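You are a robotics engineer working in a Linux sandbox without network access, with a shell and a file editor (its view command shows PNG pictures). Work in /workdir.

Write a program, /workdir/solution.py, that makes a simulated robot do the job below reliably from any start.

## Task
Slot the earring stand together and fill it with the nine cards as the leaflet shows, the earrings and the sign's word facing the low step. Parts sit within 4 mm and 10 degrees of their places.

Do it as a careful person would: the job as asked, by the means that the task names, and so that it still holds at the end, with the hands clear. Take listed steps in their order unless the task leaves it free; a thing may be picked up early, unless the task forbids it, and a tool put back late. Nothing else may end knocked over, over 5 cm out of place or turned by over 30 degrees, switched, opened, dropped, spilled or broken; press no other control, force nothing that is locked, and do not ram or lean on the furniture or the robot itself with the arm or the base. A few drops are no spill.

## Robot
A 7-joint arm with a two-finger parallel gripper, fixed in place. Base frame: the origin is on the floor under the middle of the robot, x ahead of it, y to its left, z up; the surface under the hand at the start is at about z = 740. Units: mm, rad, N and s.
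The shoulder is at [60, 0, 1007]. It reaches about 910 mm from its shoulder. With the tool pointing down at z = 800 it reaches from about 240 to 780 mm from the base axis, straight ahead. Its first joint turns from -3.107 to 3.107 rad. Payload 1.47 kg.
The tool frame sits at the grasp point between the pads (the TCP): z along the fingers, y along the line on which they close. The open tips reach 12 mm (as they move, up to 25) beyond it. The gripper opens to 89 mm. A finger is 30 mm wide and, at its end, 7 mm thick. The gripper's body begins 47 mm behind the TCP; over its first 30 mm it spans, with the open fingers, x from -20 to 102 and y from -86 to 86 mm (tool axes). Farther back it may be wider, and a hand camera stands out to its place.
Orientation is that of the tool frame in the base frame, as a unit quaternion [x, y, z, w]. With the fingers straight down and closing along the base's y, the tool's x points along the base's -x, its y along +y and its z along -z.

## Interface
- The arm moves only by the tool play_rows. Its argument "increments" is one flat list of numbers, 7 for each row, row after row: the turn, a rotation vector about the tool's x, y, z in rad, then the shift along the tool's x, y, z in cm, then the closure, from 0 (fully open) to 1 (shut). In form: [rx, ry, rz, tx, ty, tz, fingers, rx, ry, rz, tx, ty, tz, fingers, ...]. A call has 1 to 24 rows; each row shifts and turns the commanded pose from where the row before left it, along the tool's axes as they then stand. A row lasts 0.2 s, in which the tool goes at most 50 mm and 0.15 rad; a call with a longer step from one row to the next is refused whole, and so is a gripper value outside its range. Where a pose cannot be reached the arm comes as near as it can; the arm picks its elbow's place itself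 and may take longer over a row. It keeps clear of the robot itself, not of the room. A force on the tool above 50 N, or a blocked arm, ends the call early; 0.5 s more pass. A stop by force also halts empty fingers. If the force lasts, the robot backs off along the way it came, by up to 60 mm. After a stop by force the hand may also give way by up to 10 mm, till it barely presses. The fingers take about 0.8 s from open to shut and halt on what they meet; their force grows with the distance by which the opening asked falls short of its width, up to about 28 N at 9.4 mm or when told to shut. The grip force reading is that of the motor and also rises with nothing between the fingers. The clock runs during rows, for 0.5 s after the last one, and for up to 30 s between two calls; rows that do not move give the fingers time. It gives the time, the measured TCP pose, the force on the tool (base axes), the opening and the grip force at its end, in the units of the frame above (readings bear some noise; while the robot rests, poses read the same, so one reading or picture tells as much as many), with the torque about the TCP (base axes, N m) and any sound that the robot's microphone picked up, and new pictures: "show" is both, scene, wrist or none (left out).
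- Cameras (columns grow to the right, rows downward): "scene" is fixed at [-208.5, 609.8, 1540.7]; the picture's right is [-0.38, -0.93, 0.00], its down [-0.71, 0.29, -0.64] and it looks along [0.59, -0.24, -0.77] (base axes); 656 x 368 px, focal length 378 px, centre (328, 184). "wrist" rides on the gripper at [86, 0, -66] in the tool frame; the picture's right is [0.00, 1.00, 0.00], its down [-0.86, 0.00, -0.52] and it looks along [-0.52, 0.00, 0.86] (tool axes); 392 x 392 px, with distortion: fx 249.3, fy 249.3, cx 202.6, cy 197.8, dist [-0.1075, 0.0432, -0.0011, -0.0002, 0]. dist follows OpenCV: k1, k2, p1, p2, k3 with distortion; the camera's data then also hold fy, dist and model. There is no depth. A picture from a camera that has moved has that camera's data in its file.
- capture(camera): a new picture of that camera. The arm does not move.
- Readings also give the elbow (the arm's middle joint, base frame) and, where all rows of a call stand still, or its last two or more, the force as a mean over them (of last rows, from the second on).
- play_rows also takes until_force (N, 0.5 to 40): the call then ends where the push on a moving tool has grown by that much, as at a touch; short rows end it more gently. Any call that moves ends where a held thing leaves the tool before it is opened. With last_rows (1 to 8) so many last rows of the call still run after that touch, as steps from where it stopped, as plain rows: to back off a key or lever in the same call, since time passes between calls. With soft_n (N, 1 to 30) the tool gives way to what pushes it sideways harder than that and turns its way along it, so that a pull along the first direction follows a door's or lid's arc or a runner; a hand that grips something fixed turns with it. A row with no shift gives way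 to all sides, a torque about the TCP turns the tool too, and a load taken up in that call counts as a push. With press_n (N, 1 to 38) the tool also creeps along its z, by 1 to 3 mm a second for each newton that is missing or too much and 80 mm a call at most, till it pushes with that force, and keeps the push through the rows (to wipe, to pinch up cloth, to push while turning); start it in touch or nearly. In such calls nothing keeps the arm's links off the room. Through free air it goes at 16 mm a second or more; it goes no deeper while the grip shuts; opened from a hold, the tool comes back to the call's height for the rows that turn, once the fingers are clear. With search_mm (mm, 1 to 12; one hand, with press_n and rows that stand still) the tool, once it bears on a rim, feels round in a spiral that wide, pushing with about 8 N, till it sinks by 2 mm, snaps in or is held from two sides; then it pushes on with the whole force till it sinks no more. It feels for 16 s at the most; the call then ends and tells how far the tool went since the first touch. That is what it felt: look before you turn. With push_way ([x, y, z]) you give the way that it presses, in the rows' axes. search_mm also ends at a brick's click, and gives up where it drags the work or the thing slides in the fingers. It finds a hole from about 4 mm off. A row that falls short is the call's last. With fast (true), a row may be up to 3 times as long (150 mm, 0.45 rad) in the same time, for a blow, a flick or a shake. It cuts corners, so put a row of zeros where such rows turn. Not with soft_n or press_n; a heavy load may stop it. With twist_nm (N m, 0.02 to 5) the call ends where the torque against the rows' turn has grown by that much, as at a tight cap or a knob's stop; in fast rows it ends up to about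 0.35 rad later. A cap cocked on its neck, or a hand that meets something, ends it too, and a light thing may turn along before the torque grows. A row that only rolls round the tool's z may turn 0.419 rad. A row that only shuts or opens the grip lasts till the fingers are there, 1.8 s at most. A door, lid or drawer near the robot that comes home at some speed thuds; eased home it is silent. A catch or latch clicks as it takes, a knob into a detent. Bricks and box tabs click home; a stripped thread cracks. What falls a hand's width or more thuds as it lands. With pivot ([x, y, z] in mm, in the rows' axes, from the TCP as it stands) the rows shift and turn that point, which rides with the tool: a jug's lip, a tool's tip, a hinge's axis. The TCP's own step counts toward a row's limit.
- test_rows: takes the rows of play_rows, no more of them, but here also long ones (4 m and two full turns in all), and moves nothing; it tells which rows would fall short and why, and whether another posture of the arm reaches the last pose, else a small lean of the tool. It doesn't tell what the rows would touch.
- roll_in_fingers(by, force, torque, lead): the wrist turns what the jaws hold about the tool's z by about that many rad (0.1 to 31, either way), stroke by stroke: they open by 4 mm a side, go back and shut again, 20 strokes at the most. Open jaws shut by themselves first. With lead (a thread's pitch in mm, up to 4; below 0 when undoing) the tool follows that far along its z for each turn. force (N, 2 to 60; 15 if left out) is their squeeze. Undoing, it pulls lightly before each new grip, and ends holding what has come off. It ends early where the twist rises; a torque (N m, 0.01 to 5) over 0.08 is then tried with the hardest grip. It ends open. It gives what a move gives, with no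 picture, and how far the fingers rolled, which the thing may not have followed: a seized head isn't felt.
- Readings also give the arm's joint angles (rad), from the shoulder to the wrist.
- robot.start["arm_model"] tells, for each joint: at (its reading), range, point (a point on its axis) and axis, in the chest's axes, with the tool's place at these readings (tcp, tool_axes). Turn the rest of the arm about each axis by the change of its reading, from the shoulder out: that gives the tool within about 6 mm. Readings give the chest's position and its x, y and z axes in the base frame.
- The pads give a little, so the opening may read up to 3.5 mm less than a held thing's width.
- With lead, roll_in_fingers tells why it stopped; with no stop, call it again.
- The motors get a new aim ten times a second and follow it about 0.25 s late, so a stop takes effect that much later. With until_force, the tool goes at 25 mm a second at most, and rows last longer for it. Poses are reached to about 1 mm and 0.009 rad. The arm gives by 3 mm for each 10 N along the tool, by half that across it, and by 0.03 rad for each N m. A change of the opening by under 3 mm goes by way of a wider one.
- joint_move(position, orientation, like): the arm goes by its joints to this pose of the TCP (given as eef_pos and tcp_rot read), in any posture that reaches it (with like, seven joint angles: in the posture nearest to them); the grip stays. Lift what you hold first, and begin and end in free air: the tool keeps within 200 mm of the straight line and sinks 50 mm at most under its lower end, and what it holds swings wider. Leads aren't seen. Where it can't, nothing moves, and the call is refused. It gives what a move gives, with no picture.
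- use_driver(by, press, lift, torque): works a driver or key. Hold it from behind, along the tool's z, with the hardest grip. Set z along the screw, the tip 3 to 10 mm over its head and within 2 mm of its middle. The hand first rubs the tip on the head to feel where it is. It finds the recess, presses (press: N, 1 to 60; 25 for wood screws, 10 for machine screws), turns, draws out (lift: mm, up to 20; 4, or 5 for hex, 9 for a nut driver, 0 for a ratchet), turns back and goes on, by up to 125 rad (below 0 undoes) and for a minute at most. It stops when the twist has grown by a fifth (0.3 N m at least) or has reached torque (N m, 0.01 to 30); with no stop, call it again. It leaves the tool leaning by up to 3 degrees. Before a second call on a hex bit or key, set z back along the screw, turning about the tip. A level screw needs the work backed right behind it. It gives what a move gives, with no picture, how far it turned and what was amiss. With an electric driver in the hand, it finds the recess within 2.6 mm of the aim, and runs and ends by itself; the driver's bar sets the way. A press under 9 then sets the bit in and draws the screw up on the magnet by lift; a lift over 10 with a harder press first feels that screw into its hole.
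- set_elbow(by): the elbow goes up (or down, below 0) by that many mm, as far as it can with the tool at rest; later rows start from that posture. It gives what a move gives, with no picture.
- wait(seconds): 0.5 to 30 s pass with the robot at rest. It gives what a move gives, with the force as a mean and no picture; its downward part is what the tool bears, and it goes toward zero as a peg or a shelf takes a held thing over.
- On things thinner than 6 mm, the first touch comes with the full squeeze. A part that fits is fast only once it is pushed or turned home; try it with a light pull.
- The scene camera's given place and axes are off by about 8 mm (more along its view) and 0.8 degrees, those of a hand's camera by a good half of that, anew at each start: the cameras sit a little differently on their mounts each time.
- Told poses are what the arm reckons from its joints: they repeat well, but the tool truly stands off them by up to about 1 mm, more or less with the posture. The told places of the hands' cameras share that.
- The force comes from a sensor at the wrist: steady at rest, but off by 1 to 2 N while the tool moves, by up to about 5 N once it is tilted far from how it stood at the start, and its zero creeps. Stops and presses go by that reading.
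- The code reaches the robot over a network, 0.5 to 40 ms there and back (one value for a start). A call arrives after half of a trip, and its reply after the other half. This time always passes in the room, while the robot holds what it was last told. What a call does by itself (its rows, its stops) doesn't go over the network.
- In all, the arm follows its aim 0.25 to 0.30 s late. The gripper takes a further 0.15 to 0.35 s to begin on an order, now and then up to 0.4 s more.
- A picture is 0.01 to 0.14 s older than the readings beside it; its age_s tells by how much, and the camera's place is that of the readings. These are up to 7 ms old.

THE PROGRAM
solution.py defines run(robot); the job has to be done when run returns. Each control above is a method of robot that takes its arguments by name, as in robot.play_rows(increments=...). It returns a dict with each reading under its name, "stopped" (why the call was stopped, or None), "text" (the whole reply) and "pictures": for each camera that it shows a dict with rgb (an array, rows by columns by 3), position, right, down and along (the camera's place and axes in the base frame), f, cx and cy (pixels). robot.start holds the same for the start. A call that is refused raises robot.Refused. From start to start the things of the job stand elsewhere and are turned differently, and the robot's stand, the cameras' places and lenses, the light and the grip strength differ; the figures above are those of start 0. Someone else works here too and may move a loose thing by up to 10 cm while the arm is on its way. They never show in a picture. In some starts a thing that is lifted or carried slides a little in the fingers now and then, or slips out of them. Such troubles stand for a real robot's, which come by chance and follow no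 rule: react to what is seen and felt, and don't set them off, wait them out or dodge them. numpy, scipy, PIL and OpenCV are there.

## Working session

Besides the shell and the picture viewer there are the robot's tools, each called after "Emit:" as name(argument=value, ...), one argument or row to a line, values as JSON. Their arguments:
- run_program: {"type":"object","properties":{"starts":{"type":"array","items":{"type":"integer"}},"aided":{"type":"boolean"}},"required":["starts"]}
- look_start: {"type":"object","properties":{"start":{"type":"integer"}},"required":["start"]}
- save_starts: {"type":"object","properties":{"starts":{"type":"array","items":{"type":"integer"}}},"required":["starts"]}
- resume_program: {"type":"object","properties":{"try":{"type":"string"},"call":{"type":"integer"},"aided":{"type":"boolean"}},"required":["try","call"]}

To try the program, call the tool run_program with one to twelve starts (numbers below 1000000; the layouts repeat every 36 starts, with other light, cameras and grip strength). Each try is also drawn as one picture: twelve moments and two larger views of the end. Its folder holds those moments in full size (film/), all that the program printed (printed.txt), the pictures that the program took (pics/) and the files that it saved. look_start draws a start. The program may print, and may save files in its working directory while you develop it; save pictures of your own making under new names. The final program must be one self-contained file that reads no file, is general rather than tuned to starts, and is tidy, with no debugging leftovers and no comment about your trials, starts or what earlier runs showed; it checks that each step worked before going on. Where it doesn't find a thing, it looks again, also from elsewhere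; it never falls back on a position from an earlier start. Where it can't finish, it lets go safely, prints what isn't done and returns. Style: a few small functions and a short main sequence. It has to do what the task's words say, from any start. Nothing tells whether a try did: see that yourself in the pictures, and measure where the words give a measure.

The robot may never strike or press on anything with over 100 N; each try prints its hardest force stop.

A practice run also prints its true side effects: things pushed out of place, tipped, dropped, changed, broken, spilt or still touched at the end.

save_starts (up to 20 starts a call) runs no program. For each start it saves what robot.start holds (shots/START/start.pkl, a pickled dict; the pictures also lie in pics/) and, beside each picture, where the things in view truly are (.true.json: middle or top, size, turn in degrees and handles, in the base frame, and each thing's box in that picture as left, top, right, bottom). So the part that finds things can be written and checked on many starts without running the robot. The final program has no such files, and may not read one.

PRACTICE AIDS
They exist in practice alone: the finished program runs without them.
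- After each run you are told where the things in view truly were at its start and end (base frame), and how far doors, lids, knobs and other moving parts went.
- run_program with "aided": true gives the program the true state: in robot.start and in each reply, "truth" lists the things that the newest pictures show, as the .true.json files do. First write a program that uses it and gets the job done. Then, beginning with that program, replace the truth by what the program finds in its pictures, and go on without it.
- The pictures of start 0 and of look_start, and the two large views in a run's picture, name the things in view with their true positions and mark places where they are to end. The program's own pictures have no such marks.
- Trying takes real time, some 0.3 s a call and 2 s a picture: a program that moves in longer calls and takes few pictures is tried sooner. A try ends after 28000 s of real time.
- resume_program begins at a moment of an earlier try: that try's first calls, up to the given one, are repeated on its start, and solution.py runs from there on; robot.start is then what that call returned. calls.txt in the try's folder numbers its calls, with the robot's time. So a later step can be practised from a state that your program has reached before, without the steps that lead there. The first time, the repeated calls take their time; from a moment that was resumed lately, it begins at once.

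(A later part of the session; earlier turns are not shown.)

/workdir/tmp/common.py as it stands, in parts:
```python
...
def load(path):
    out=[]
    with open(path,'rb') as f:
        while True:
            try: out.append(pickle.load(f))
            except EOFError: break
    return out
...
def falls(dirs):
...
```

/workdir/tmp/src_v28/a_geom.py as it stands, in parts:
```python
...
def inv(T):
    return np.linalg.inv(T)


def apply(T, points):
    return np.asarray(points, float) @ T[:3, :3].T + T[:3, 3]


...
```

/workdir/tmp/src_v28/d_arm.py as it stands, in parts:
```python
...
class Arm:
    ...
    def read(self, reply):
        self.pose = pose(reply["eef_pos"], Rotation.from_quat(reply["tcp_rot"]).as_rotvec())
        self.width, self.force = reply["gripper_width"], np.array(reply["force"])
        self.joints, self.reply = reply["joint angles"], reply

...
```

```bash
cd /workdir && cat src/d_arm.py src/e_bench.py tmp/dbg.py tmp/slip.py tmp/c1.py
```

```text
# ---------------------------------------------------------------- moving

DOWN = turned(x=np.pi)
OPEN = 89.0
BODY = [(-24, 24, -50, 50, -95, -68), (-38, 38, -52, 52, -150, -95), (-42, 42, -42, 42, -290, -150),
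        (68, 104, -16, 16, -88, -47), (30, 80, -8, 8, -125, -70), (-60, -36, -22, 22, -120, -72)]


def hand_solids(tool, width):
    return solids(tool, np.r_[finger_boxes(width), BODY])


class Arm:
    """The robot, with a running estimate of its commanded pose (the aim)."""

    def __init__(self, robot):
        self.robot, self.closure, self.mount = robot, 0.0, np.eye(4)
        model = robot.start["arm_model"]
        joints = np.array(model["point"])
        self.shoulder = joints[1] + robot.start["chest position"]
        self.span = np.linalg.norm(joints[3] - joints[1]) + np.linalg.norm(joints[5] - joints[3])
        wrist, axis = model["tcp"] - joints[5], np.array(model["axis"][6])
        self.wrist_back, self.wrist_aside = wrist @ axis, np.linalg.norm(np.cross(wrist, axis))
        self.read(robot.start)
        self.aim, self.doubt = self.pose, 100 * self.SCATTER

    SCATTER = np.diag([0.35] * 3 + [0.003] * 3) ** 2

    def read(self, reply):
        self.pose = pose(reply["eef_pos"], Rotation.from_quat(reply["tcp_rot"]).as_rotvec())
        self.width, self.force = reply["gripper_width"], np.array(reply["force"])
        self.joints, self.reply = reply["joint angles"], reply

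    def track(self, goal):
        """Carry the aim on to the goal, and correct it by the measured pose."""
        back = inv(goal) @ self.aim
        carry = np.kron(np.eye(2), back[:3, :3])
        carry[:3, 3:] = np.cross(back[:3, 3], back[:3, :3].T).T
        self.doubt = carry @ self.doubt @ carry.T + 0.02 * self.SCATTER
        miss = twist(inv(goal) @ self.pose)
        total = self.doubt + self.SCATTER * (1 + self.force @ self.force)
        if self.reply["stopped"] or miss @ inv(total) @ miss > 60:
            self.aim, self.doubt = self.pose, 25 * self.SCATTER
        else:
            gain = self.doubt @ inv(total)
            self.aim, self.doubt = goal @ untwist(gain @ miss), self.doubt - gain @ self.doubt

    def play(self, path, **options):
        """Go through the poses, one row each. False if the arm was stopped or fell short."""
        for first in range(0, len(path), 24):
            poses = [self.aim] + path[first:first + 24]
            steps = [twist(inv(a) @ b) for a, b in zip(poses, poses[1:])]
            rows = [float(v) for s in steps for v in (*s[3:], *s[:3] / 10, self.closure)]
            self.read(self.robot.play_rows(increments=rows, **options))
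            self.track(poses[-1])
            miss = twist(inv(poses[-1]) @ self.aim)
            if self.reply["stopped"] or np.linalg.norm(miss[:3]) > 8 or np.linalg.norm(miss[3:]) > 0.025:
                return False
        return True

    def heading(self, tool):
        """The tool's bearing from the shoulder, and how far the camera's side is turned from it."""
        out = tool[:2, 3] - self.shoulder[:2]
        bearing = np.arctan2(out[1], out[0])
        return bearing, wrap(np.arctan2(tool[1, 0] + tool[0, 1], tool[0, 0] - tool[1, 1]) - bearing)

    def line(self, start, goal, step):
        """Poses along a straight line that turn the way the last joint allows."""
        h0, h1 = (sum(self.heading(T)) for T in (start, goal))
        upright = turned(z=-h0) @ start
        lean = twist(inv(upright) @ turned(z=-h1) @ goal)[3:]
        shift = goal[:3, 3] - start[:3, 3]
        count = int(max(np.linalg.norm(shift) / step, (abs(h1 - h0) + np.linalg.norm(lean)) / 0.12)) + 1
        path = []
        for s in np.arange(1, count + 1) / count:
            path.append(turned(z=h0 + s * (h1 - h0)) @ upright @ pose(turn=s * lean))
            path[-1][:3, 3] = start[:3, 3] + s * shift
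        return path

    def move(self, goal, step=15.0, **options):
        return self.play(self.line(self.aim, goal, step) + [goal], **options)

    def untwine(self, goal):
        """Reach the goal with the elbow on top; it drifts aside in the course of the rows."""
        bearing, turn = self.heading(goal)
        try:
            self.read(self.robot.joint_move(position=goal[:3, 3].tolist(),
                                            orientation=Rotation.from_matrix(goal[:3, :3]).as_quat().tolist(),
                                            like=[bearing, 0.3, 0, 1.7, 0, 1.1, -turn]))
        except self.robot.Refused:
            return
        self.aim, self.doubt = self.pose, 25 * self.SCATTER

    def press(self, force):
        self.play([self.aim] * 12, press_n=force)
        self.aim, self.doubt = self.pose, 25 * self.SCATTER

    def grip(self, width):
        closure = float(np.clip(1 - width / OPEN, 0, 1))
        if closure != self.closure:
            self.closure = closure
            self.play([self.aim] * 5)

    def stretch(self, tool):
        """The distance from the shoulder to the wrist at this pose."""
        axis = tool[:3, 2]
        out = tool[:3, 3] - self.wrist_back * axis - self.shoulder
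        return np.hypot(out @ axis, np.linalg.norm(np.cross(out, axis)) - self.wrist_aside)

    def spare_reach(self, tool):
        stretch = self.stretch(tool)
        return min(self.span - stretch, stretch - 170, 200 * (2.75 - abs(self.heading(tool)[1])))

    def within_reach(self, tool):
        """The pose, drawn toward or pushed from the shoulder as far as is needed."""
        for _ in range(40):
            stretch = self.stretch(tool)
            excess = stretch - np.clip(stretch, 190, self.span - 12)
            if abs(excess) < 0.1:
                break
            tool = pose(np.r_[-excess * unit(tool[:2, 3] - self.shoulder[:2]), 0]) @ tool
        return tool

    def look(self):
        picture = self.robot.capture(camera="wrist")["pictures"]["wrist"]
        return View(picture, self.mount, self.pose, self.width)


# ---------------------------------------------------------------- the bench

NUDGED = (2, 2, 0.7, 0.002, 0.002, 0.012)
SEEN = 0.45
# The table, and the room behind the board where the leaflet stands.
ROOM = ([(-900, 900, -221, 600, -200, -BOARD_THICKNESS)]
        + [(-380, 380, y, 500, -BOARD_THICKNESS, z) for y, z in ((150, 20), (190, 60), (225, 150), (270, 270))])


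class Bench:
    """What is known of the board and the parts, and the ways to move among them."""

    def __init__(self, robot):
        self.arm = Arm(robot)
        self.board, self.base = Part("board", BOARD), Part("base", BASE, np.eye(4))
        self.sides = [Part(f"{name} side", SIDE, pose((x, 0, 0), (0, 0, np.pi / 2)), [self.base])
                      for name, x in (("left", -SIDE_X), ("right", SIDE_X))]
        self.rails = [Part(f"{name} rail", RAIL, pose((0, y, z + 3)), self.sides)
                      for name, (y, z) in zip(("low", "middle", "top"), SEATS)]
        self.cards = [Part(name, CARD, rail.place @ pose((x, 0, 0)), [rail])
                      for rail, row in zip(self.rails, LEAFLET) for name, x in zip(row[::-1], CARD_X[::-1])]
        self.sign = Part("sign", SIGN, pose((0, POST_NOTCH[0], POST_NOTCH[1] - 8)), self.sides)
        self.parts = [self.board, self.base, *self.sides, *self.rails, *self.cards, self.sign]
        self.base.seated = True
        self.held = self.grip = self.hold = self.origin = self.mat = None
        self.daring, self.misses, self.random = 4.0, [], np.random.default_rng(0)

    def others(self, *parts):
        if self.held:
            self.held.pose = self.arm.pose @ self.hold
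        return solids_of([p for p in self.parts if p not in parts])

    def obstacles(self, *parts):
        return np.r_[self.others(*parts), solids(self.board.pose, ROOM)]

    def room(self, tools, width, obstacles, load=None, hold=None, enough=30.0):
        """The least gap that the hand and its load keep at these poses."""
        moving = [hand_solids(T, width) for T in tools]
        moving += [solids(T @ hold, load.shape.boxes) for T in tools if load]
        return clearance(np.concatenate(moving), obstacles, enough)

    def route(self, goal, step):
        """The poses on the way to the goal: up, across and down, as high as the things need."""
        arm, obstacles, routes = self.arm, self.obstacles(self.held), []
        gap = 10 if not self.held else 24 if self.held.shape is SIDE else 14
        if any(part.lost for part in self.parts):
            gap = 60
        for lift in (0, 12, 25, 40, 60, 85, 120, 160, 200, 240):
            top = max(arm.aim[2, 3], goal[2, 3]) + lift
            first, last = (arm.within_reach(raised(T, top - T[2, 3])) for T in (arm.aim, goal))
            legs = [[arm.line(arm.aim, first, s), [arm.within_reach(T) for T in arm.line(first, last, s)],
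                     arm.line(last, goal, s)] for s in (10, step)]
            up, across, down = (self.room(leg, arm.width, obstacles, self.held, self.hold, gap) for leg in legs[0])
            routes.append((across + 2 * min(up, down, 3) - lift / 25, sum((leg + leg[-1:] for leg in legs[1]), [])))
            if across >= gap and min(up, down) >= 3:
                break
        return max(routes, key=lambda route: route[0])[1]

    def untwine(self):
        """Go up into free air and back to the usual posture. A flipped wrist swings wide in that."""
        arm, obstacles = self.arm, self.obstacles(self.held)
        gap = 150 if abs(arm.joints[4]) > 1.5 else 55
        for lift in range(0, 330, 30):
            above = arm.within_reach(raised(arm.aim, lift))
            if self.room([above], arm.width, obstacles, self.held, self.hold, gap) >= gap:
                break
        arm.move(above, 30)
        arm.untwine(above)

    def approach(self, goal):
        """Go to the goal, or as near as the joints allow. False if the arm fell short."""
        arm = self.arm
        for again in (False, True):
            if again or abs(arm.joints[2]) > 0.7 or abs(arm.joints[4]) > 1.8:
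                self.untwine()
            arrived = arm.play(self.route(goal, 25 if self.held else 35) + [goal])
            if self.held and arm.width < 1:
                raise Trouble("it slipped out")
            if arm.reply["stopped"]:
                raise Trouble("the arm was stopped on its way")
            if arrived:
                return True
        return False

    def travel(self, goal):
        if not self.approach(goal):
            raise Trouble("the arm fell short")

    def over(self, x, y, z, heading, pitch):
        """A tool pose in the board's frame; the camera is on the side that heading (degrees) gives."""
        return self.board.pose @ pose((x, y, z), (0, 0, np.radians(heading))) @ DOWN @ turned(y=pitch)

    def look_from(self, tool):
        self.approach(self.arm.within_reach(tool))
        return self.arm.look()

    def look_at(self, point, toward, distance):
        """A picture of the point, taken from that direction."""
        arm, obstacles, options = self.arm, self.obstacles(self.held), []
        lean = pose(point, Rotation.align_vectors([toward], [(0, 0, 1)])[0].as_rotvec())
        for back, angle in itertools.product((0, 50, 100, 150), np.arange(16) * np.pi / 8):
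            eye = lean @ pose((0, 0, distance + back), (0, 0, angle))
            wanted = eye @ DOWN @ turned(y=0.42) @ pose((-86, 0, 66))
            tool = arm.within_reach(wanted)
            cost = (back / 100 + np.linalg.norm(tool - wanted) / 100 + np.arccos(-tool[2, 2])
                    + 0.1 * abs(arm.heading(tool)[1] - arm.heading(arm.aim)[1]))
            gap = self.room([tool], arm.width, obstacles, self.held, self.hold)
            options.append((cost + 30 - gap + max(-arm.spare_reach(tool), 0), tool))
        return self.look_from(min(options, key=lambda option: option[0])[1])

    def refit(self, part, views, sigma, pivot=(0, 0, 0)):
        """Correct a part's pose if the pictures show it about there."""
        T, score = fit(part.shape, part.pose, views, self.others(part), sigma, pivot)
        if score > SEEN:
            part.pose = T
        return score > SEEN

    def places(self, views, measure, size, height, extent, count, blocks):
        """Level poses at which the pictures show a patch of that colour and size."""
        frame = raised(self.board.pose, height)
        values = ground_map(views, frame, extent, 4, lambda v: measure(*log_colours(v, self.mat)), blocks)
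        headings = np.radians(np.arange(-90, 90, 2))
        return [frame @ T for T in best_places(values, extent, 4, patch(*size), np.hypot(*size) / 2 + 20,
                                               headings, count)]




import pickle as _pickle
K = np.array([1, 1, 1, 57.3, 57.3, 57.3])
_notes = None
def note(*a):
    print(_rec.n, *a, file=_notes, flush=True)
class _Rec:
    def __init__(s, r):
        s._r = r; s.start = r.start; s.Refused = r.Refused; s._f = open('log.pkl', 'wb'); _pickle.dump(('start', {}, r.start), s._f); s.n = 0
        s.fits = open('fits.pkl', 'wb')
    def __getattr__(s, name):
        def call(**kw):
            try:
                out = getattr(s._r, name)(**kw)
            except s.Refused as e:
                note('   # REFUSED', name, e); s.n += 1; _pickle.dump((name, kw, {'refused': str(e)}), s._f); raise
            s.n += 1
            _pickle.dump((name, kw, out), s._f); s._f.flush(); s.last = out
            extra = [l for l in out['text'].split('\n') if l.split(':')[0] not in ('time','eef_pos','tcp_rot','force','moment','gripper_width','gripper_force','joint angles','elbow','chest position','chest axes',"joints allow a turn about the tool's z of",'taken','mean force')]
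            extra = [l[:110] for l in extra if 'as much as was asked' not in l]
            if extra: note('   #', name, out.get('time'), extra)
            if name == 'capture' and out.get('truth') and _bench.held:
                p = _bench.held; T = _bench.arm.pose @ _bench.hold; c = apply(T, (p.shape.corners.min(0) + p.shape.corners.max(0)) / 2)
                key = p.name if p.shape is CARD else p.name.split()[-1]
                x = min([x for x in out['truth'] if key in x['name']], key=lambda x: np.linalg.norm(x['centre'] - c), default=None)
                if x: note('  held truth', p.name, (T[:3, :3].T @ (x['centre'] - c)).round(1), x['tilt'], round(np.degrees(np.arccos(min(T[2, 2], 1))), 1))
            return out
        return call
_names = {id(SIDE_FOOT): 'SIDE', id(BASE): 'BASE', id(SIDE): 'SIDE', id(RAIL): 'RAIL', id(SIGN): 'SIGN', id(CARD): 'CARD', id(BOARD): 'BOARD'}
_fit = fit
def fit(shape, guess, views, blocks, sigma, pivot=(0, 0, 0), *a, **k):
    import sys
    T, score = _fit(shape, guess, views, blocks, sigma, pivot, *a, **k)
    f = sys._getframe(1); who = f.f_code.co_name
    while who in ('refit', '<listcomp>', '<genexpr>', 'best_fit'): f = f.f_back; who = f.f_code.co_name
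    nm = _names.get(id(shape), 'STAND')
    _pickle.dump(dict(n=_rec.n, who=who, shape=nm, geom=(shape.edges, shape.boxes) if nm == 'STAND' else None, guess=guess, T=T, score=score, views=[(v.call, v.pose) for v in views], blocks=blocks.astype('f4'), sigma=sigma, pivot=pivot, mat=_bench.mat, board=_bench.board.pose), _rec.fits); _rec.fits.flush()
    if who not in ('find_mount', 'fit_rail', 'name_cards', 'check_seat', 'survey', 'see_hold', 'spot', 'looks_seated'):
        note('  fit', who, nm, round(score, 2), (twist(inv(guess @ pose(pivot)) @ T @ pose(pivot)) * K).round(1))
    return T, score
_look = Arm.look
def _look2(self):
    v = _look(self); v.call = _rec.n; return v
Arm.look = _look2
_binit = Bench.__init__
def _binit2(self, robot):
    global _bench
    _binit(self, robot); _bench = self
Bench.__init__ = _binit2
_tinit = Trouble.__init__
Trouble.__init__ = lambda s, *a: (note('TROUBLE', *a), _tinit(s, *a))[1]
def _saving(fn):
    def wrapped(bench, part, *a):
        b = bench
        if not b.held: _pickle.dump(dict(n=_rec.n, name=part.name, at=fn.__name__, mount=b.arm.mount, scene=getattr(b, 'scene_mount', None), mat=b.mat, closure=b.arm.closure, parts=[(p.pose, p.seated, p.last_seen, p.face_seen) for p in b.parts]), _states); _states.flush()
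        return fn(bench, part, *a)
    return wrapped
put_in, pick = _saving(put_in), _saving(pick)
_run = run
def run(robot):
    global _rec, _notes, _states
    _states = open('states.pkl', 'wb')
    np.set_printoptions(suppress=True, linewidth=200)
    _notes = open('notes.txt', 'w')
    _rec = _Rec(robot)
    _run(_rec)

# ---- practice harness: let a part go in mid-carry
import os as _os
_slipped = set()
_play0 = Arm.play
def _play(self, path, **options):
    p = _bench.held
    if p and not options and p.name in _SLIP and p.name not in _slipped and len(path) > 7:
        _slipped.add(p.name)
        k = _SLIP[p.name] if _SLIP[p.name] is not None else int(_rng.integers(0, min(len(path) - 2, 12)))
        poses = [self.aim] + path[:k + 4]
        steps = [twist(inv(a) @ b) for a, b in zip(poses, poses[1:])]
        rows = [float(v) for i, s in enumerate(steps) for v in (*s[3:], *s[:3] / 10, 1.0 if i < k else 1 - (self.width + 4) / OPEN)]
        self.robot.play_rows(increments=rows)
        self.read(dict(self.robot.play_rows(increments=[0, 0, 0, 0, 0, 0, 1.0] * 3), stopped='the held thing left the tool'))
        self.aim, self.doubt = self.pose, 25 * self.SCATTER
        note('SLIP', p.name, k, len(path), self.width)
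        return False
    return _play0(self, path, **options)
Arm.play = _play
_run1 = run
def run(robot):
    global _rng, _SLIP
    _rng = np.random.default_rng(int(robot.start['pictures']['scene']['rgb'].sum()))
    _SLIP = _choose(_rng)
    _run1(robot)

_spent = {}
_put0, _complete0 = put_in, complete
def put_in(bench, part):
    if _spent.get(part.name, 0) > 230:
        raise Stuck('CAP')
    n = _rec.n
    try:
        _put0(bench, part)
        if part.last_seen is not None: note('RECOVERED', part.name, _spent.get(part.name, 0) + _rec.n - n)
    finally:
        _spent[part.name] = _spent.get(part.name, 0) + _rec.n - n
def complete(bench, step):
    try:
        _complete0(bench, step)
    except Trouble:
        if step[0].shape is not CARD: raise
_inspect0 = inspect
def inspect(bench, part, point):
    r = _inspect0(bench, part, point)
    key = part.name if part.shape is CARD else part.name.split()[-1]
    note('  true', part.name, [(apply(inv(bench.board.pose), x['centre']).round().tolist(), x['tilt']) for x in _rec.last.get('truth') or [] if key in x['name']],
         'seen', None if part.pose is None else (apply(inv(bench.board.pose) @ part.pose, (part.shape.plate[:, ::2].min(0) + part.shape.plate[:, 1::2].max(0)) / 2).round(), round(np.degrees(np.arccos(np.clip(part.pose[2, 2], -1, 1)))), round(part.pose[2, 1], 2)))
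    return r
def _choose(rng):
    names = [n for row in LEAFLET for n in row[::-1]]
    return {n: None for n in [names[rng.integers(0, 4)], names[rng.integers(5, 9)], 'sign']}
```

```bash
cd /workdir && cat src/f_survey.py
```

```text
# ---------------------------------------------------------------- finding the parts

WORK_AREA = (-440, 500, -260, 190)


def lay_out(bench, board):
    """Expect the parts in the board's holders."""
    bench.board.pose = board
    bench.sign.pose = board @ pose((*SIGN_HOLDER, 0))
    for side, (x, y) in zip(bench.sides, SIDE_HOLDERS):
        side.pose = board @ pose((x, y, 14), (0, 0, np.pi / 2))
    for card, (x, y) in zip(bench.cards, CARD_HOLDERS):
        card.pose = board @ pose((x, y + 0.4, 6), (0.14, 0, 0))


def find_board(bench):
    scene = View(bench.arm.robot.start["pictures"]["scene"])
    for x, guess in itertools.product((20, -60, 100), board_guesses([scene], TABLE + BOARD_THICKNESS)):
        lay_out(bench, guess)
        view = bench.look_from(bench.over(x, -30, 260, 180, 0.3))
        bench.mat = mat_colour(view, guess)
        place, = bench.places([view], walnut, (220, 160), 18, (-270, 270, -220, 200), 1, solids_of([]))
        T, score = fit(BASE, place, [view], solids_of([]), (5, 5, 8, 0.012, 0.012, 0.025))
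        if score > SEEN:
            bench.base.pose = raised(levelled(T), place[2, 3] - T[2, 3])
            lay_out(bench, raised(bench.base.pose, -18))
            return view
    raise Trouble("the board was not found")


def find_mount(bench, views):
    """Work out how the camera really sits on the hand, from its pictures of the board and the base."""
    sightings = []
    for view, part in itertools.product(views, (bench.board, bench.base)):
        blocks = bench.others(part, bench.board)
        T, score = fit(part.shape, part.pose, [view], blocks, (8, 8, 8, 0.012, 0.012, 0.015))
        sightings += [(part, view, T, blocks)] * int(score > 0.55)
    mount, (board, bench.base.pose) = calibrate(sightings, [bench.board, bench.base])
    lay_out(bench, board)
    for view in views:
        view.pose = view.told @ mount
    bench.arm.mount = mount @ centring(views)
    note("mount", (twist(mount) * K).round(2), (twist(bench.arm.mount) * K).round(2), len(sightings))


def name_cards(bench, above):
    fronts = [bench.look_from(bench.over(-250, y - 20, 105, 255, -0.2)) for y in (-150, -95, -40)]
    for card in bench.cards:
        bench.refit(card, [above] + fronts, (1, 1, 1, 0.04, 0.005, 0.01))
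    table = [[likeness(other.name, card.pose, [fronts[i // 3]], bench.mat, bench.others(card))
              for i, card in enumerate(bench.cards)] for other in bench.cards]
    poses = [bench.cards[i].pose for i in linear_sum_assignment(table, maximize=True)[1]]
    note("cards", linear_sum_assignment(table, maximize=True)[1], np.max(table, 1).round(2))
    for card, T in zip(bench.cards, poses):
        card.pose = T


def upper_face(T):
    """The quarter turns about its x that bring a lying part's frame nearest to upright."""
    return int(np.rint(np.arctan2(-T[2, 1], T[2, 2]) / (np.pi / 2))) % 4


def settled(bench, T):
    """A rail that lies well within the mat lies flat on it."""
    x, y, z = apply(inv(bench.board.pose), T[:3, 3])
    face = turned(x=upper_face(T) * np.pi / 2)
    if abs(x) < 350 and abs(y + 25) < 145 and z < 15 and abs(T[2, 0]) < 0.04:
        return levelled(T @ face) @ inv(face)
    return T


def fit_rail(bench, guess, views, blocks):
    rolls = [guess @ turned(x=roll) for roll in np.arange(8) * np.pi / 4]
    T, score = best_fit(RAIL, rolls, views, blocks, (8, 3, 5, 0.15, 0.03, 0.025))
    return settled(bench, T), score


def walnut_share(bench, T, views, blocks):
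    """How much of a rail's length at T shows walnut; nothing if other things fill that place."""
    if clearance(solids(T, RAIL.boxes), blocks) < -5:
        return 0.0
    strip = ground_map(views, raised(T @ turned(x=upper_face(T) * np.pi / 2), 4), (-90, 91, -6, 7), 12,
                       lambda view: walnut(*log_colours(view, bench.mat)), blocks)
    return np.sum(strip > 0.15) / max(np.sum(strip >= 0), 8)


def find_rails(bench, views, heights=(12,)):
    """Give the rails whose place isn't known the likeliest places in the pictures."""
    for rail in [rail for rail in bench.rails if rail.pose is None]:
        blocks = bench.others()
        places = [raised(T, -5) for height in heights
                  for T in bench.places(views, walnut, (200, 24), height, WORK_AREA, 2, blocks)]
        found = [fit_rail(bench, T, views, blocks) for T in places
                 if clearance(solids(T, RAIL.boxes), solids_of(bench.rails)) > -8]
        found = [(score * walnut_share(bench, T, views, blocks), T) for T, score in found]
        merit, T = max(found, key=lambda f: f[0], default=(0, None))
        note("rail", round(merit, 2))
        rail.pose = T if merit > 0.25 else None


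def inspect_rail(bench, rail):
    """Look at a rail from both of its sides to see which way up it lies."""
    across = levelled(rail.pose)[:3, 1]
    bench.arm.grip(OPEN)
    views = [bench.look_at(rail.pose[:3, 3], (0, 0, 1) + side * across, 210) for side in (0.45, -0.45)]
    T, score = fit_rail(bench, rail.pose, views, bench.others(rail))
    note("inspect", round(score, 2), (twist(inv(rail.pose) @ T) * K).round(1), upper_face(T))
    rail.pose = T if score > SEEN and walnut_share(bench, T, views, bench.others(rail)) > 0.8 else None


def see_stand(bench, views, guesses, sigma):
    """Move the base and what is seated on it to where the pictures show them."""
    stand = [part for part in bench.parts if part.seated]
    frame = [part for part in stand if part.shape is not CARD]
    T, score = best_fit(joined(frame), guesses, views, bench.others(*frame), sigma)
    if score > SEEN:
        moved = T @ inv(bench.base.pose)
        for part in stand:
            part.pose = moved @ part.pose
    return score > SEEN


def find_stand(bench):
    """Search for a base that is no longer where it was."""
    for stop in [(20, -40, 330, 180, 0.4), (0, -80, 330, 90, 0.3), (100, -40, 330, 150, 0.3)]:
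        view = bench.look_from(bench.over(*stop))
        places = bench.places([view], walnut, (220, 160), 18, (-270, 270, -220, 200), 3, solids_of([]))
        places = [T @ turned(z=np.pi * (T[:3, 0] @ bench.base.pose[:3, 0] < 0)) for T in places]
        if see_stand(bench, [view], places + [levelled(bench.base.pose)], (8, 8, 1, 0.002, 0.002, 0.05)):
            return
    raise Trouble("the stand was not found")


def survey(bench):
    bench.arm.grip(0)
    views = [find_board(bench)]
    for stop in [(270, -40, 260, 180, 0.5), (330, -80, 260, 110, 0.4), (0, -50, 140, 90, 0.15),
                 (40, -20, 130, 180, 0.5), (-60, -20, 130, 180, -0.25), (-230, -80, 200, 180, 0.4)]:
        views.append(bench.look_from(bench.over(*stop)))
    find_mount(bench, views)
    bench.arm.grip(OPEN)
    name_cards(bench, views[-1])
    bench.refit(bench.sign, views, (8, 1, 0.5, 0.01, 0.003, 0.01))
    for side in bench.sides:
        bench.refit(side, views, (1, 1, 0.5, 0.01, 0.005, 0.01))
    find_rails(bench, views[:3])


TINTS = {CARD: white, SIDE: birch, SIGN: green}


def sight(bench, part, view):
    """A view with the worth of its pixels in the search for a part, and the depths of what is known."""
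    board = bench.board.pose
    ground = (-354, 354, -174, 124, -12, 0.1) if part.shape is SIDE else (*WORK_AREA[:2], -222, 135, -20, -11.9)
    alike = [other for other in bench.parts if other.shape is part.shape] + [bench.board] * (part.shape is SIDE)
    depths = view.depths(np.r_[bench.others(part), solids(board, ROOM[:1]), view.fingers])
    unlike = view.depths(np.r_[bench.others(*alike), solids(board, [ground])])
    telling = cv2.erode(np.float32((unlike <= depths) & (depths < FAR)), np.ones((5, 5)))
    tint = TINTS[part.shape](*log_colours(view, bench.mat))
    return view, np.minimum(1.6 * tint - 0.6, telling).astype(np.float32), depths


def same_outline(shape, T):
    """The four poses at which a card or the sign fills the same rectangle."""
    over = pose((0, 0, shape.corners[:, 2].max()), (np.pi, 0, 0))
    return [T @ flip @ turned(z=angle) for flip in (np.eye(4), over) for angle in (0, np.pi)]


def read_sign(bench, T, views):
    """The pose of the sign with the outline T, by its notches and its word."""
    blocks = bench.others(bench.sign)
    T, _ = best_fit(SIGN, same_outline(SIGN, T)[::2], views, blocks, (0.5, 0.5, 0.5, 0.01, 0.003, 0.003))
    return max((T, T @ turned(z=np.pi)), key=lambda P: lettering(SIGN, P, views, bench.mat, blocks))


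def read_card(bench, sought, T, views):
    """Give the outline T to the card whose earrings it shows; a card's back is taken for the sought one."""
    seen, poses = (views, bench.mat, bench.others()), same_outline(CARD, T)
    table = np.array([[likeness(card.name, P, *seen) for P in poses] for card in bench.cards])
    best = np.argmax(table.max(1) + [0.1 * (card is sought) + 0.1 * (card.pose is None) for card in bench.cards])
    note("matches", bench.cards[best].name, table[best].round(2), table.max(1).round(1), np.round([lettering(CARD, P, *seen) for P in poses], 2))
    if table[best].max() < 0.3:
        sought.pose, sought.face_seen = max(poses, key=lambda P: P[2, 1]), False
        return
    merits = table[best] * [(1 + 3 * lettering(CARD, P, *seen)) * (1 + 0.5 * P[2, 2] ** 3) for P in poses]
    card = bench.cards[best]
    card.forget()
    card.pose, card.face_seen = poses[np.argmax(merits)], True


def scatter(bench, near, reach, ruled_out=()):
    """Random points over the work area within reach of a point, none of them by those that are ruled out."""
    low, high = (np.clip(apply(inv(bench.board.pose), near)[:2] + side, WORK_AREA[::2], WORK_AREA[1::2])
                 for side in (-reach, reach))
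    points = apply(bench.board.pose, bench.random.uniform((*low, -12), (*high, 180), (800000, 3)))
    for point in ruled_out:
        points = points[np.linalg.norm(points - point, axis=1) > 70]
    return np.resize(points, (40, 20000, 3))


def spot(bench, part, views, point):
    """Give a flat part the pose at which the pictures show its outline near the point. False if they don't."""
    shape, sights = part.shape, [sight(bench, part, view) for view in views]
    starts, _ = likely_points(sights, scatter(bench, point, 90))
    guesses = [cover(shape, sights, starts, bench.random) for _ in range(6 if shape is SIDE else 4)]
    sigma = np.r_[1, 1, 1, 0.8 / shape.levers] * (1 if shape is CARD else 2.5)
    T, score = best_fit(shape, guesses + [part.last_seen], views, bench.others(part), sigma, shape.middle)
    note("spot", part.name, round(score, 2), (twist(inv(bench.board.pose) @ T) * K).round())
    if score < {SIGN: 0.33, SIDE: SEEN, CARD: 0.5}[shape]:
        return False
    if shape is CARD:
        read_card(bench, part, T, views)
    else:
        part.pose = read_sign(bench, T, views) if shape is SIGN else T
    return True


def inspect(bench, part, point):
    """Look closely from several sides to see just how a part lies near that point. False if none does."""
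    if part.shape is RAIL:
        return inspect_rail(bench, part)
    bench.arm.grip(OPEN)
    views = [bench.look_at(point, bench.board.pose[:3, :3] @ toward, 170 if part.shape is CARD else 270)
             for toward in ((0, 0.3, 1), (-0.5, -0.3, 1), (0.4, -0.55, 1))]
    part.forget()
    found = spot(bench, part, views, point)
    for other in bench.cards:
        if found and other.lost:
            spot(bench, other, views, point)
    return found


def see_board(bench, views):
    """Follow the board, with the loose parts on it, and the stand, if they have been nudged."""
    board, stand = bench.board.pose, levelled(bench.base.pose)
    T, score = best_fit(BOARD, [board, raised(stand, board[2, 3] - stand[2, 3])], views, bench.others(bench.board),
                        (5, 5, 0.3, 0.001, 0.001, 0.012))
    moved = levelled(T) @ inv(board)
    note("board", round(score, 2), (twist(inv(board) @ T) * K).round(1))
    if score > SEEN and np.linalg.norm((T - board) @ (-250, -95, 0, 1)) > 2.5:
        for part in bench.parts:
            if part.pose is not None and not part.seated:
                part.pose = moved @ part.pose
    see_stand(bench, views, [stand, moved @ stand], NUDGED)


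def find_again(bench, part):
    """Search for a part that is not where it was expected."""
    bench.arm.grip(OPEN)
    near = bench.base.pose[:3, 3] if part.last_seen is None else part.last_seen[:3, 3]
    (x, y, _), ruled_out = apply(inv(bench.board.pose), near), []
    views = [bench.look_from(bench.over(*stop))
             for stop in [(x, y - 90, 230, 240, 0), (x + 30, y - 20, 260, 180, 0.45)]]
    see_board(bench, views)
    for reach, stop in [(130, (x, y - 60, 260, 90, 0.45)), (300, (20, -40, 280, 180, 0.4)),
                        (900, (280, -60, 260, 150, 0.45)), (900, (-230, -60, 260, 180, 0.45))]:
        views.append(bench.look_from(bench.over(*stop)))
        if part.shape is RAIL:
            find_rails(bench, views, (12, 30, 55, 85, 120))
        else:
            sights = [sight(bench, part, view) for view in views]
            points, votes = likely_points(sights, scatter(bench, near, reach, ruled_out))
            note("votes", round(votes, 2), apply(inv(bench.board.pose), points[0]).round())
            if votes > 0.2 and not inspect(bench, part, points[0]):
                ruled_out.append(points[0])
        if part.pose is not None:
            return
    raise Stuck("it was not found")
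```

```bash
cd /workdir && cat tmp/t18.py tmp/common.py; grep -n "def finger_boxes" -A14 src/*.py; grep -n "def fingertip" -A5 src/*.py; grep -n "CARD_HOLDERS\|SIGN_HOLDER\|SIDE_HOLDERS" src/a_geom.py; grep -ln "drag\|slide_to\|cage" tmp/*.py
```

```text
exec(open('tmp/common.py').read())
F=pickle.load(open('tmp/fallen.pkl','rb'))
def desc(b,p,r):
    c,g,goal=r
    if not g: return '   -   '
    tool=inv(b.board.pose)@p.pose@g.at
    return f'{c:.2f} t{g.thickness:.0f} s{np.linalg.norm(twist(inv(g.at)@g.taken)[3:]):.2f} o{g.opening:.0f} z{tool[:3,2].round(1)} e{g.retreat.round()[::2]}'
for f in falls(sorted(glob.glob('runs/01[56]_*'))):
    if f['tag'] not in F: continue
    b,p=f['bench'],f['part']; p.pose=F[f['tag']]; p.face_seen=p.shape is not CARD or p.pose[2,1]<0; t=time.time()
    a=plan_seating(b,p,p.pose); t1=time.time(); m=plan_move(b,p)
    print(f['tag'],p.name,'| seat',desc(b,p,a),'| move',desc(b,p,m),m[1] and apply(inv(b.board.pose)@m[2],p.shape.middle).round(),'%.0f %.0fs'%(t1-t,time.time()-t1))
import pickle,time,json,glob,sys,os
exec(''.join(open(f).read() for f in sorted(glob.glob('/workdir/src/[a-y]_*.py'))))
np.set_printoptions(suppress=True,linewidth=200)
def true_board(s):
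    t=json.load(open(f'/workdir/shots/{s%36}/pics/000_scene.true.json'))['things']
    sg=[x for x in t if 'sign' in x['name']][0]
    R=turned(z=np.radians(sg['yaw']))
    return pose(np.array(sg['centre'])-apply(R,[-240,65,21]))@R

def load(path):
    out=[]
    with open(path,'rb') as f:
        while True:
            try: out.append(pickle.load(f))
            except EOFError: break
    return out
def views_of(L,mount=np.eye(4)):
    out=[]
    for i,(n,k,r) in enumerate(L):
        if 'eef_pos' in r: last=r
        if r.get('pictures') and 'wrist' in r['pictures']:
            T=pose(last['eef_pos'],Rotation.from_quat(last['tcp_rot']).as_rotvec())
            v=View(r['pictures']['wrist'],mount,T,last['gripper_width']); v.tool=T; v.call=i; v.truth=r.get('truth'); v.width=last['gripper_width']; out.append(v)
    return out
def draw(v,items,sc=1.7,blocks=None,flip=True):
    im=cv2.resize(v.rgb[...,::-1].astype('u1'),None,fx=sc,fy=sc,interpolation=cv2.INTER_CUBIC)
    for it in items:
        shape,T=it[:2]; col=it[2] if len(it)>2 else (0,0,255)
        bl=np.concatenate([np.zeros((0,5,3))]+[solids(o[1],o[0].boxes) for o in items if o is not it]) if blocks is None else blocks
        for u in Trace(v,shape,T,bl,2).uv: cv2.circle(im,tuple(np.rint(((u+.5)*sc-.5)*16).astype(int)),12,col,-1,cv2.LINE_AA,4)
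    return np.ascontiguousarray(im[::-1,::-1]) if flip else im
def sheet(ims,nc,path='tmp/v.png'):
    ims=list(ims)
    while len(ims)%nc: ims.append(ims[0]*0)
    cv2.imwrite(path,np.vstack([np.hstack(ims[i:i+nc]) for i in range(0,len(ims),nc)]))
SH={'BASE':BASE,'SIDE':SIDE,'RAIL':RAIL,'SIGN':SIGN,'CARD':CARD,'BOARD':BOARD}
_cache={}
def run_data(d):
    if d not in _cache:
        _cache.clear()
        L=load(f'{d}/log.pkl'); F=load(f'{d}/fits.pkl')
        for f in F:
            f['sh']=SH.get(f['shape']) or Shape([f['geom'][0]],f['geom'][1])
        _cache[d]=(L,F)
    return _cache[d]
def view_at(L,i,P=None):
    last=[r for n,k,r in L[:i+1] if 'eef_pos' in r][-1]
    T=pose(last['eef_pos'],Rotation.from_quat(last['tcp_rot']).as_rotvec())
    v=View(L[i][2]['pictures']['wrist'],np.eye(4),T,last['gripper_width']); v.tool=T; v.call=i; v.truth=L[i][2].get('truth'); v.width=last['gripper_width']
    if P is not None: v.pose=P
    return v
import re
def note(*a):
    if VERBOSE: print('   ',*a)
VERBOSE=False
K = np.array([1, 1, 1, 57.3, 57.3, 57.3])
class FakeRobot:
    def __init__(s,start): s.start=start
def bench_at(d,L,statefile):
    st=pickle.load(open(statefile,'rb')); b=Bench(FakeRobot(L[0][2])); b.arm.mount=st['mount']; b.mat=st['mat']
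    for p,(T,seated,last) in zip(b.parts,st['parts']): p.pose,p.seated,p.last_seen=T,seated,last
    b.arm.read([r for n,k,r in L[:st['n']+1] if 'eef_pos' in r][-1]); b.arm.aim=b.arm.pose
    return b,st['n']
def falls(dirs):
    for d in dirs:
        L=load(d+'/log.pkl')
        for l in open(d+'/notes.txt'):
            m=re.match(r'(\d+) FALLEN (.*?) \[(.*?)\] (\S+) (\S+) (\[.*\])',l)
            if not m: continue
            n=int(m[1]); sf=[f for f in glob.glob(f'{d}/state_*_{m[2].replace(" ","_")}.pkl')]
            sf=max(sf,key=lambda f:int(f.split('state_')[1].split('_')[0]))
            b,n0=bench_at(d,L,sf); part=[p for p in b.parts if p.name==m[2]][0]
            if part.pose is not None: part.last_seen,part.pose=part.pose,None
            V=views_of(L,b.arm.mount)
            yield dict(tag=f'{d.split("start")[1]}:{n0}',bench=b,part=part,far=[v for v in V if v.call<=n][-2:],near=[v for v in V if v.call>n][:3],centre=np.array(eval(m[6])),yaw=float(m[4]),tilt=float(m[5]),dir=d,n=n0)
def state_at(d,n):
    L,F=run_data(d); st=[s for s in load(d+'/states.pkl') if s['n']<=n][-1]
    b=Bench(FakeRobot(L[0][2])); b.arm.mount=st['mount']; b.mat=st['mat']
    for p,v in zip(b.parts,st['parts']): p.pose,p.seated,p.last_seen,p.face_seen=v
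    b.arm.read([r for _,k,r in L[:st['n']+1] if 'eef_pos' in r][-1]); b.arm.aim=b.arm.pose
    return b,[p for p in b.parts if p.name==st['name']][0],st['n']
src/a_geom.py:249:def finger_boxes(width, margin=0.0):
src/a_geom.py-250-    tip, inner = fingertip(width), width / 2
src/a_geom.py-251-    boxes = [(-16, 16, inner, inner + 7, tip - 16, tip), (-16, 16, inner, inner + 12, tip - 39, tip - 16),
src/a_geom.py-252-             (-19, 19, inner + 1, inner + 24, tip - 54, tip - 39), (-19, 19, inner + 5, inner + 42, -90, tip - 54)]
src/a_geom.py-253-    boxes = np.array(boxes) + margin * np.array([-1, 1, 0, 1, -1, 1])
src/a_geom.py-254-    return np.r_[boxes, boxes[:, [0, 1, 3, 2, 4, 5]] * [1, 1, -1, -1, 1, 1]]
src/a_geom.py-255-
src/a_geom.py-256-
src/a_geom.py:244:def fingertip(width):
src/a_geom.py-245-    """How far the tips reach beyond the TCP at this opening."""
src/a_geom.py-246-    return np.sqrt(55 ** 2 - (width / 2 - 9) ** 2) - 30.5
src/a_geom.py-247-
src/a_geom.py-248-
src/a_geom.py-249-def finger_boxes(width, margin=0.0):
161:CARD_HOLDERS = [(x, y) for y in (-150, -95, -40) for x in (-312, -250, -188)]
162:SIDE_HOLDERS = [(200, 52), (290, 52)]
163:SIGN_HOLDER = (-240, 65)
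165:           + [(x - 12, x + 12, y - 62, y + 62, 0, 14) for x, y in SIDE_HOLDERS]
```

```bash
cd /workdir && sed -n 60,256p src/a_geom.py
```

```text
def twist(T):
    """Shift and rotation vector of a pose."""
    return np.r_[T[:3, 3], Rotation.from_matrix(T[:3, :3]).as_rotvec()]


def untwist(x):
    return pose(x[:3], x[3:6])


def unit(v):
    return v / np.maximum(np.linalg.norm(v, axis=-1, keepdims=True), 1e-9)


def wrap(angle):
    return (angle + np.pi) % (2 * np.pi) - np.pi


def outline_edges(outline, half, step):
    """Samples (point, tangent, two face normals) on the edges of an x-z outline, y = +-half."""
    corners = np.array([(x, 0, z) for x, z in outline], float)
    tangents = unit(np.roll(corners, -1, 0) - corners)
    normals = np.cross([0, 1, 0], tangents)
    across = np.array([0.0, 1.0, 0.0])
    edges = []
    for i, corner in enumerate(corners):
        length = np.linalg.norm(corners[(i + 1) % len(corners)] - corner)
        for s, side in itertools.product(spread(length, step), (across, -across)):
            edges.append([corner + s * tangents[i] + half * side, tangents[i], normals[i], side])
        for s in spread(2 * half, step):
            edges.append([corner + (s - half) * across, across, normals[i - 1], normals[i]])
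    return np.array(edges)


def spread(length, step):
    """Sample places along an edge; short edges are sampled more densely."""
    count = int(max(length / step, min(length / 1.5, 6), 2))
    return (np.arange(count) + 1) * length / (count + 1)


def box_edges(box, step):
    x0, x1, y0, y1, z0, z1 = box
    edges = outline_edges([(x0, z0), (x1, z0), (x1, z1), (x0, z1)], (y1 - y0) / 2, step)
    edges[:, 0, 1] += (y0 + y1) / 2
    return edges


def rim_edges(x, y, z, half_x, half_y, step):
    """Samples round a rectangle that is drawn on an upward face."""
    edges = box_edges((x - half_x, x + half_x, y - half_y, y + half_y, z - 1, z), step)
    edges = edges[edges[:, 0, 2] > z - 1e-6]
    edges[:, 2:] = (0, 0, 1)
    return edges


class Shape:
    """Edge samples for seeing a thing, and boxes (x0, x1, y0, y1, z0, z1) that fill it.

    tone tells how it mostly differs from its background: lighter, redder, yellower.
    """

    def __init__(self, edges, boxes, tone=(0, 0, 0)):
        self.edges, self.tone = np.concatenate(edges), unit(np.array(tone, float))
        self.boxes = np.array(boxes, float)
        self.corners = np.array([c for b in self.boxes
                                 for c in itertools.product(b[:2], b[2:4], b[4:])])
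        self.plate = self.boxes[self.boxes[:, 3] > 0]
        self.middle = self.edges[:, 0].mean(0)
        spans = np.var(self.edges[:, 0], 0)
        self.levers = np.sqrt(spans.sum() - spans)


def flat_shape(columns, half, step, marks=(), extra=(), tone=(0, 0, 0)):
    """A shape made of adjoining upright columns (x0, x1, bottom, top)."""
    under = [p for x0, x1, z, _ in columns for p in ((x0, z), (x1, z))]
    over = [p for x0, x1, _, z in columns for p in ((x0, z), (x1, z))]
    ring = under + over[::-1]
    outline = [p for p in ring if ring.count(p) == 1]
    boxes = [(x0, x1, -half, half, z0, z1) for x0, x1, z0, z1 in columns]
    return Shape([outline_edges(outline, half, step), *marks], boxes + list(extra), tone)


def notched(bottom, top, depth):
    xs = [-100, -SIDE_X - 3.4, -SIDE_X + 3.4, SIDE_X - 3.4, SIDE_X + 3.4, 100]
    return [(xs[i], xs[i + 1], bottom + depth * (i % 2), top) for i in range(5)]


BASE = flat_shape([(-110, 110, -18, 0)], 80, 6,
                  [rim_edges(x, 0, 0, 4.7, 51.7, 12) for x in (-SIDE_X, SIDE_X)])
SIDE = flat_shape([(-72, -64.4, 0, 27), (-64.4, -50, 0, 22), (-50, -39.6, -11.5, 22),
                   (-39.6, -25.5, -11.5, 27), (-25.5, -20.4, -11.5, 61), (-20.4, 4.4, -11.5, 56),
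                   (4.4, 18.5, -11.5, 61), (18.5, 23.6, -11.5, 95), (23.6, 48.4, -11.5, 90),
                   (48.4, 50, -11.5, 95), (50, 55.8, 0, 95), (55.8, 62.4, 0, 173.5),
                   (62.4, 67.2, 0, 157.3), (67.2, 73.7, 0, 173.5)], 3, 6, tone=(0.4, 0, 1))
SIDE_FOOT = Shape([SIDE.edges[SIDE.edges[:, 0, 2] < 45]], SIDE.boxes, SIDE.tone)
RAIL = flat_shape(notched(-9, 9, 6), 12, 6, [rim_edges(x, 0, 9, 22.9, 2.8, 6) for x in CARD_X])
SIGN = flat_shape(notched(0, 42, 8), 2, 6, tone=(-0.6, -1, 0))
CARD = flat_shape([(-21, 21, 0, 56)], 1, 3, extra=[(-19, 19, -6, -1, 13, 38)], tone=(1, 0, -0.8))

# The board's own frame lies on its mat, under the middle of the base as it is laid out.
CARD_HOLDERS = [(x, y) for y in (-150, -95, -40) for x in (-312, -250, -188)]
SIDE_HOLDERS = [(200, 52), (290, 52)]
SIGN_HOLDER = (-240, 65)
HOLDERS = ([(-345, -155, y - 12, y + 12, 0, 14) for y in (-150, -95, -40)]
           + [(x - 12, x + 12, y - 62, y + 62, 0, 14) for x, y in SIDE_HOLDERS]
           + [(x - 8, x + 8, 53, 77, 0, 14) for x in (-295, -185)])
BOARD = Shape([rim_edges(0, -25, 0, 354, 149, 10)] + [box_edges(b, 10) for b in HOLDERS[:5]],
              [(-360, 360, -180, 130, -BOARD_THICKNESS, 0)] + HOLDERS)


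class Part:
    """A thing with its pose and, for the stand's parts, its place on the base and what bears it."""

    def __init__(self, name, shape, place=None, supports=()):
        self.name, self.shape, self.place, self.supports = name, shape, place, supports
        self.pose, self.seated, self.last_seen, self.face_seen = None, False, None, True

    @property
    def lost(self):
        return self.pose is None and self.last_seen is not None

    def forget(self):
        """The part has to be looked for before it is handled again."""
        if self.pose is not None:
            self.last_seen, self.pose, self.seated = self.pose, None, False


def joined(parts):
    """The shape of these parts when each is in its place."""
    edges, boxes = [], []
    for part in parts:
        edges.append(part.shape.edges @ part.place[:3, :3].T)
        edges[-1][:, 0] += part.place[:3, 3]
        ends = np.stack([apply(part.place, part.shape.boxes[:, k::2]) for k in (0, 1)], 2)
        boxes.extend(np.sort(ends).reshape(-1, 6))
    return Shape(edges, boxes)


def solids(T, boxes):
    """Boxes in the base frame, as rows of middle, half size and the three axes."""
    boxes = np.asarray(boxes, float)
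    low, high = boxes[:, ::2], boxes[:, 1::2]
    axes = np.broadcast_to(T[:3, :3].T, (len(boxes), 3, 3))
    return np.concatenate([apply(T, (low + high) / 2)[:, None], (high - low)[:, None] / 2, axes], 1)


def solids_of(parts):
    return np.concatenate([np.zeros((0, 5, 3))]
                          + [solids(p.pose, p.shape.boxes) for p in parts if p.pose is not None])


def clearance(ones, others, enough=30.0):
    """The least gap between two sets of solids along their separating axes."""
    reach = [np.einsum("nk,nkj->nj", s[:, 1], np.abs(s[:, 2:])) for s in (ones, others)]
    apart = np.abs(ones[:, None, 0] - others[None, :, 0]) - reach[0][:, None] - reach[1][None]
    i, j = np.nonzero(apart.max(2) < enough)
    if not len(i):
        return enough
    a, b = ones[i], others[j]
    crossed = np.cross(a[:, 2:, None], b[:, None, 2:]).reshape(-1, 9, 3)
    axes = np.concatenate([a[:, 2:], b[:, 2:], unit(crossed + 1e-6)], 1)
    gaps = np.abs(axes @ (a[:, 0] - b[:, 0])[..., None])
    for s in (a, b):
        gaps -= np.abs(axes @ s[:, 2:].transpose(0, 2, 1)) @ s[:, 1, :, None]
    return min(enough, gaps.max(1).min())


def crossings(points, eye, blocks):
    """Where the lines from the eye (0) to the points (1) enter and leave each solid."""
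    axes = blocks[:, 2:]
    start = np.einsum("bkj,bj->bk", axes, eye - blocks[:, 0])[:, :, None]
    rays = axes @ (points - eye).T + 1e-9
    half = blocks[:, 1, :, None]
    first, second = (-half - start) / rays, (half - start) / rays
    return np.maximum(np.minimum(first, second).max(1), 0), np.minimum(np.maximum(first, second).min(1), 1)


def hidden(points, eye, blocks):
    """Which points have a solid between them and the eye."""
    enter, leave = crossings(points, eye, blocks)
    return np.maximum(leave - enter, 0).sum(0) * np.linalg.norm(points - eye, axis=1) > 0.9


def fingertip(width):
    """How far the tips reach beyond the TCP at this opening."""
    return np.sqrt(55 ** 2 - (width / 2 - 9) ** 2) - 30.5


def finger_boxes(width, margin=0.0):
    tip, inner = fingertip(width), width / 2
    boxes = [(-16, 16, inner, inner + 7, tip - 16, tip), (-16, 16, inner, inner + 12, tip - 39, tip - 16),
             (-19, 19, inner + 1, inner + 24, tip - 54, tip - 39), (-19, 19, inner + 5, inner + 42, -90, tip - 54)]
    boxes = np.array(boxes) + margin * np.array([-1, 1, 0, 1, -1, 1])
    return np.r_[boxes, boxes[:, [0, 1, 3, 2, 4, 5]] * [1, 1, -1, -1, 1, 1]]
```

```bash
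cd /workdir && cat > tmp/t40.py <<'EOF'
exec(open('tmp/common.py').read())
F=pickle.load(open('tmp/fallen.pkl','rb'))
for f in falls(sorted(glob.glob('runs/01[56]_*'))):
    if f['tag'] not in F: continue
    b,p=f['bench'],f['part']; T=inv(b.board.pose)@F[f['tag']]
    print(f['tag'],p.name[:8],apply(T,p.shape.middle).round(),'lean %.2f'%T[2,1],'up %.2f'%T[2,2],'head %.0f'%np.degrees(np.arctan2(T[1,2],T[0,2])))
EOF
OMP_NUM_THREADS=1 python tmp/t40.py; echo; for d in runs/0[2-3]*; do [ -f $d/notes.txt ] && awk -v d=$d '/SLIP/{h=1} /slipped out/{s=1; n=$1} s&&/ spot /{print substr(d,6), (h?"H":"NAT"), n, $0; s=0; h=0}' $d/notes.txt; done | cut -c1-120
```

```text
44:101 yellow d [-310. -147.   20.] lean 1.00 up -0.00 head -90
44:126 teal dis [-186.  -66.   15.] lean 1.00 up 0.01 head -90
44:188 teal dro [-133.  -94.    9.] lean 0.97 up 0.19 head 140
44:253 yellow b [-265. -191.    2.] lean 0.91 up -0.36 head -118
44:275 sign [-234.   36.    1.] lean 1.00 up -0.02 head -90
46:103 yellow d [-282. -202.   -4.] lean 0.97 up 0.24 head 90
46:142 red disc [-69. -41.  71.] lean -0.78 up 0.63 head 90
46:178 yellow d [-69. -65.  53.] lean 0.97 up 0.26 head -179
46:217 teal bar [-228.  -76.   17.] lean 0.82 up 0.57 head -90
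46:274 sign [-236.   58.   30.] lean 0.00 up 1.00 head -146
48:126 teal dis [-55. -34.  71.] lean -0.69 up 0.72 head 90
48:152 red disc [ -93. -101.   12.] lean 0.93 up -0.37 head -93
48:179 red drop [-155.  -79.   16.] lean 0.88 up 0.47 head -90
48:206 yellow d [  8. -37.  67.] lean -0.72 up 0.08 head 1
48:288 sign [-242.   48.   13.] lean 0.90 up -0.44 head -89
57:147 red drop [-190. -111.   19.] lean 0.77 up 0.64 head 90
57:231 red bar [-146.  -54.   11.] lean -0.86 up 0.00 head 24
57:270 sign [-235.   54.   29.] lean -0.00 up 1.00 head 150
58:33 left sid [57. 96. 15.] lean -0.94 up 0.01 head -177
59:110 left sid [192.  72.  68.] lean -0.12 up 0.13 head 91
62:50 right si [75. 37. 22.] lean -1.00 up -0.00 head -180
63:33 left sid [72. 71. 21.] lean -1.00 up 0.00 head 178

028_start64 H 237 255 spot red disc 0.86 [-249.  -47.   15.   90.   -0.   -0.]
028_start64 H 482 499 spot yellow bar 0.87 [-253. -218.  -10.    5.   96.  149.]
028_start64 NAT 510 528 spot yellow bar 0.92 [ -53. -121.    7.   56.   81.  110.]
028_start64 H 1242 1256 spot sign 0.66 [-237.   61.   14.    0.   -0. -180.]
028_start65 H 198 217 spot yellow drop 0.66 [-187. -160.   61.   -0.  179.   17.]
028_start65 H 254 270 spot teal bar 0.79 [-142.  -22.   14.   42.  -82.  -35.]
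028_start65 H 382 397 spot sign 0.53 [-231.   46.    1.   -0. -128.  127.]
028_start66 H 151 168 spot teal disc 0.55 [   0.  -61.  100.    1. -178.  -13.]
028_start66 H 347 364 spot red disc 0.6 [-167.  -74.    1.    1.  -44.  173.]
028_start66 H 613 627 spot sign 0.41 [-238.   66.   21.    1.  153.   93.]
028_start67 H 303 321 spot teal drop 0.43 [-592.   31.   33.   92.   39.  -54.]
028_start67 H 441 456 spot red bar 0.43 [-590.   -0.   42.  -69.  -66. -111.]
028_start67 H 952 966 spot sign 0.55 [-230.   47.    0.    0.    0. -180.]
032_start114 NAT 264 279 spot teal bar 0.65 [-251.  -50.   62.   -1.  179.   17.]
032_start116 NAT 274 291 spot yellow disc 0.81 [   9. -179.    6.    1.  127.  128.]
032_start116 NAT 407 426 spot yellow disc 0.8 [  23. -169.    2.  -88.  -27.   27.]
032_start121 NAT 249 266 spot teal bar 0.41 [-249.  -43.   30.    9.   -0.    1.]
034_start100 H 168 184 spot teal disc 0.65 [-94. -75.  21. 109. -10. -11.]
034_start100 H 253 268 spot teal bar 0.62 [-249. -101.   23.    1.  134.  120.]
034_start100 H 618 634 spot sign 0.47 [-226.   36.    4.   10.    1.   -1.]
034_start135 H 188 205 spot red drop 0.34 [-107.  -18.   44. -126.   14. -100.]
034_start135 H 281 296 spot red bar 0.68 [-250.  -99.   32.   -0.  159.   83.]
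034_start135 H 781 797 spot sign 0.57 [-231.   17.    2.  -69.   -0.    1.]
034_start69 H 126 142 spot teal disc 0.74 [-192.  -58.   62.    1.  174.   29.]
034_start69 H 244 259 spot red bar 0.75 [-270.  -58.   15.  -35. -106.  107.]
034_start69 H 521 536 spot sign 0.7 [-161.   50.   63.    1.  -39.   -2.]
034_start70 H 154 171 spot red drop 0.67 [-190.  -93.   14.    1.  127. -128.]
034_start70 H 195 210 spot teal drop 0.62 [-267.  -40.   70.    1.  179.   10.]
034_start70 H 475 489 spot sign 0.54 [-239.  121.   -4.   -1.  -88.  155.]
034_start71 H 142 159 spot red disc 0.76 [-250.  -93.   14.   89.   -0.    0.]
034_start71 H 244 261 spot yellow bar 0.8 [-249. -213.  -12.    0.   92.  154.]
034_start71 H 524 542 spot sign 0.66 [-143.   66.   82.  -84.   -5.  158.]
```

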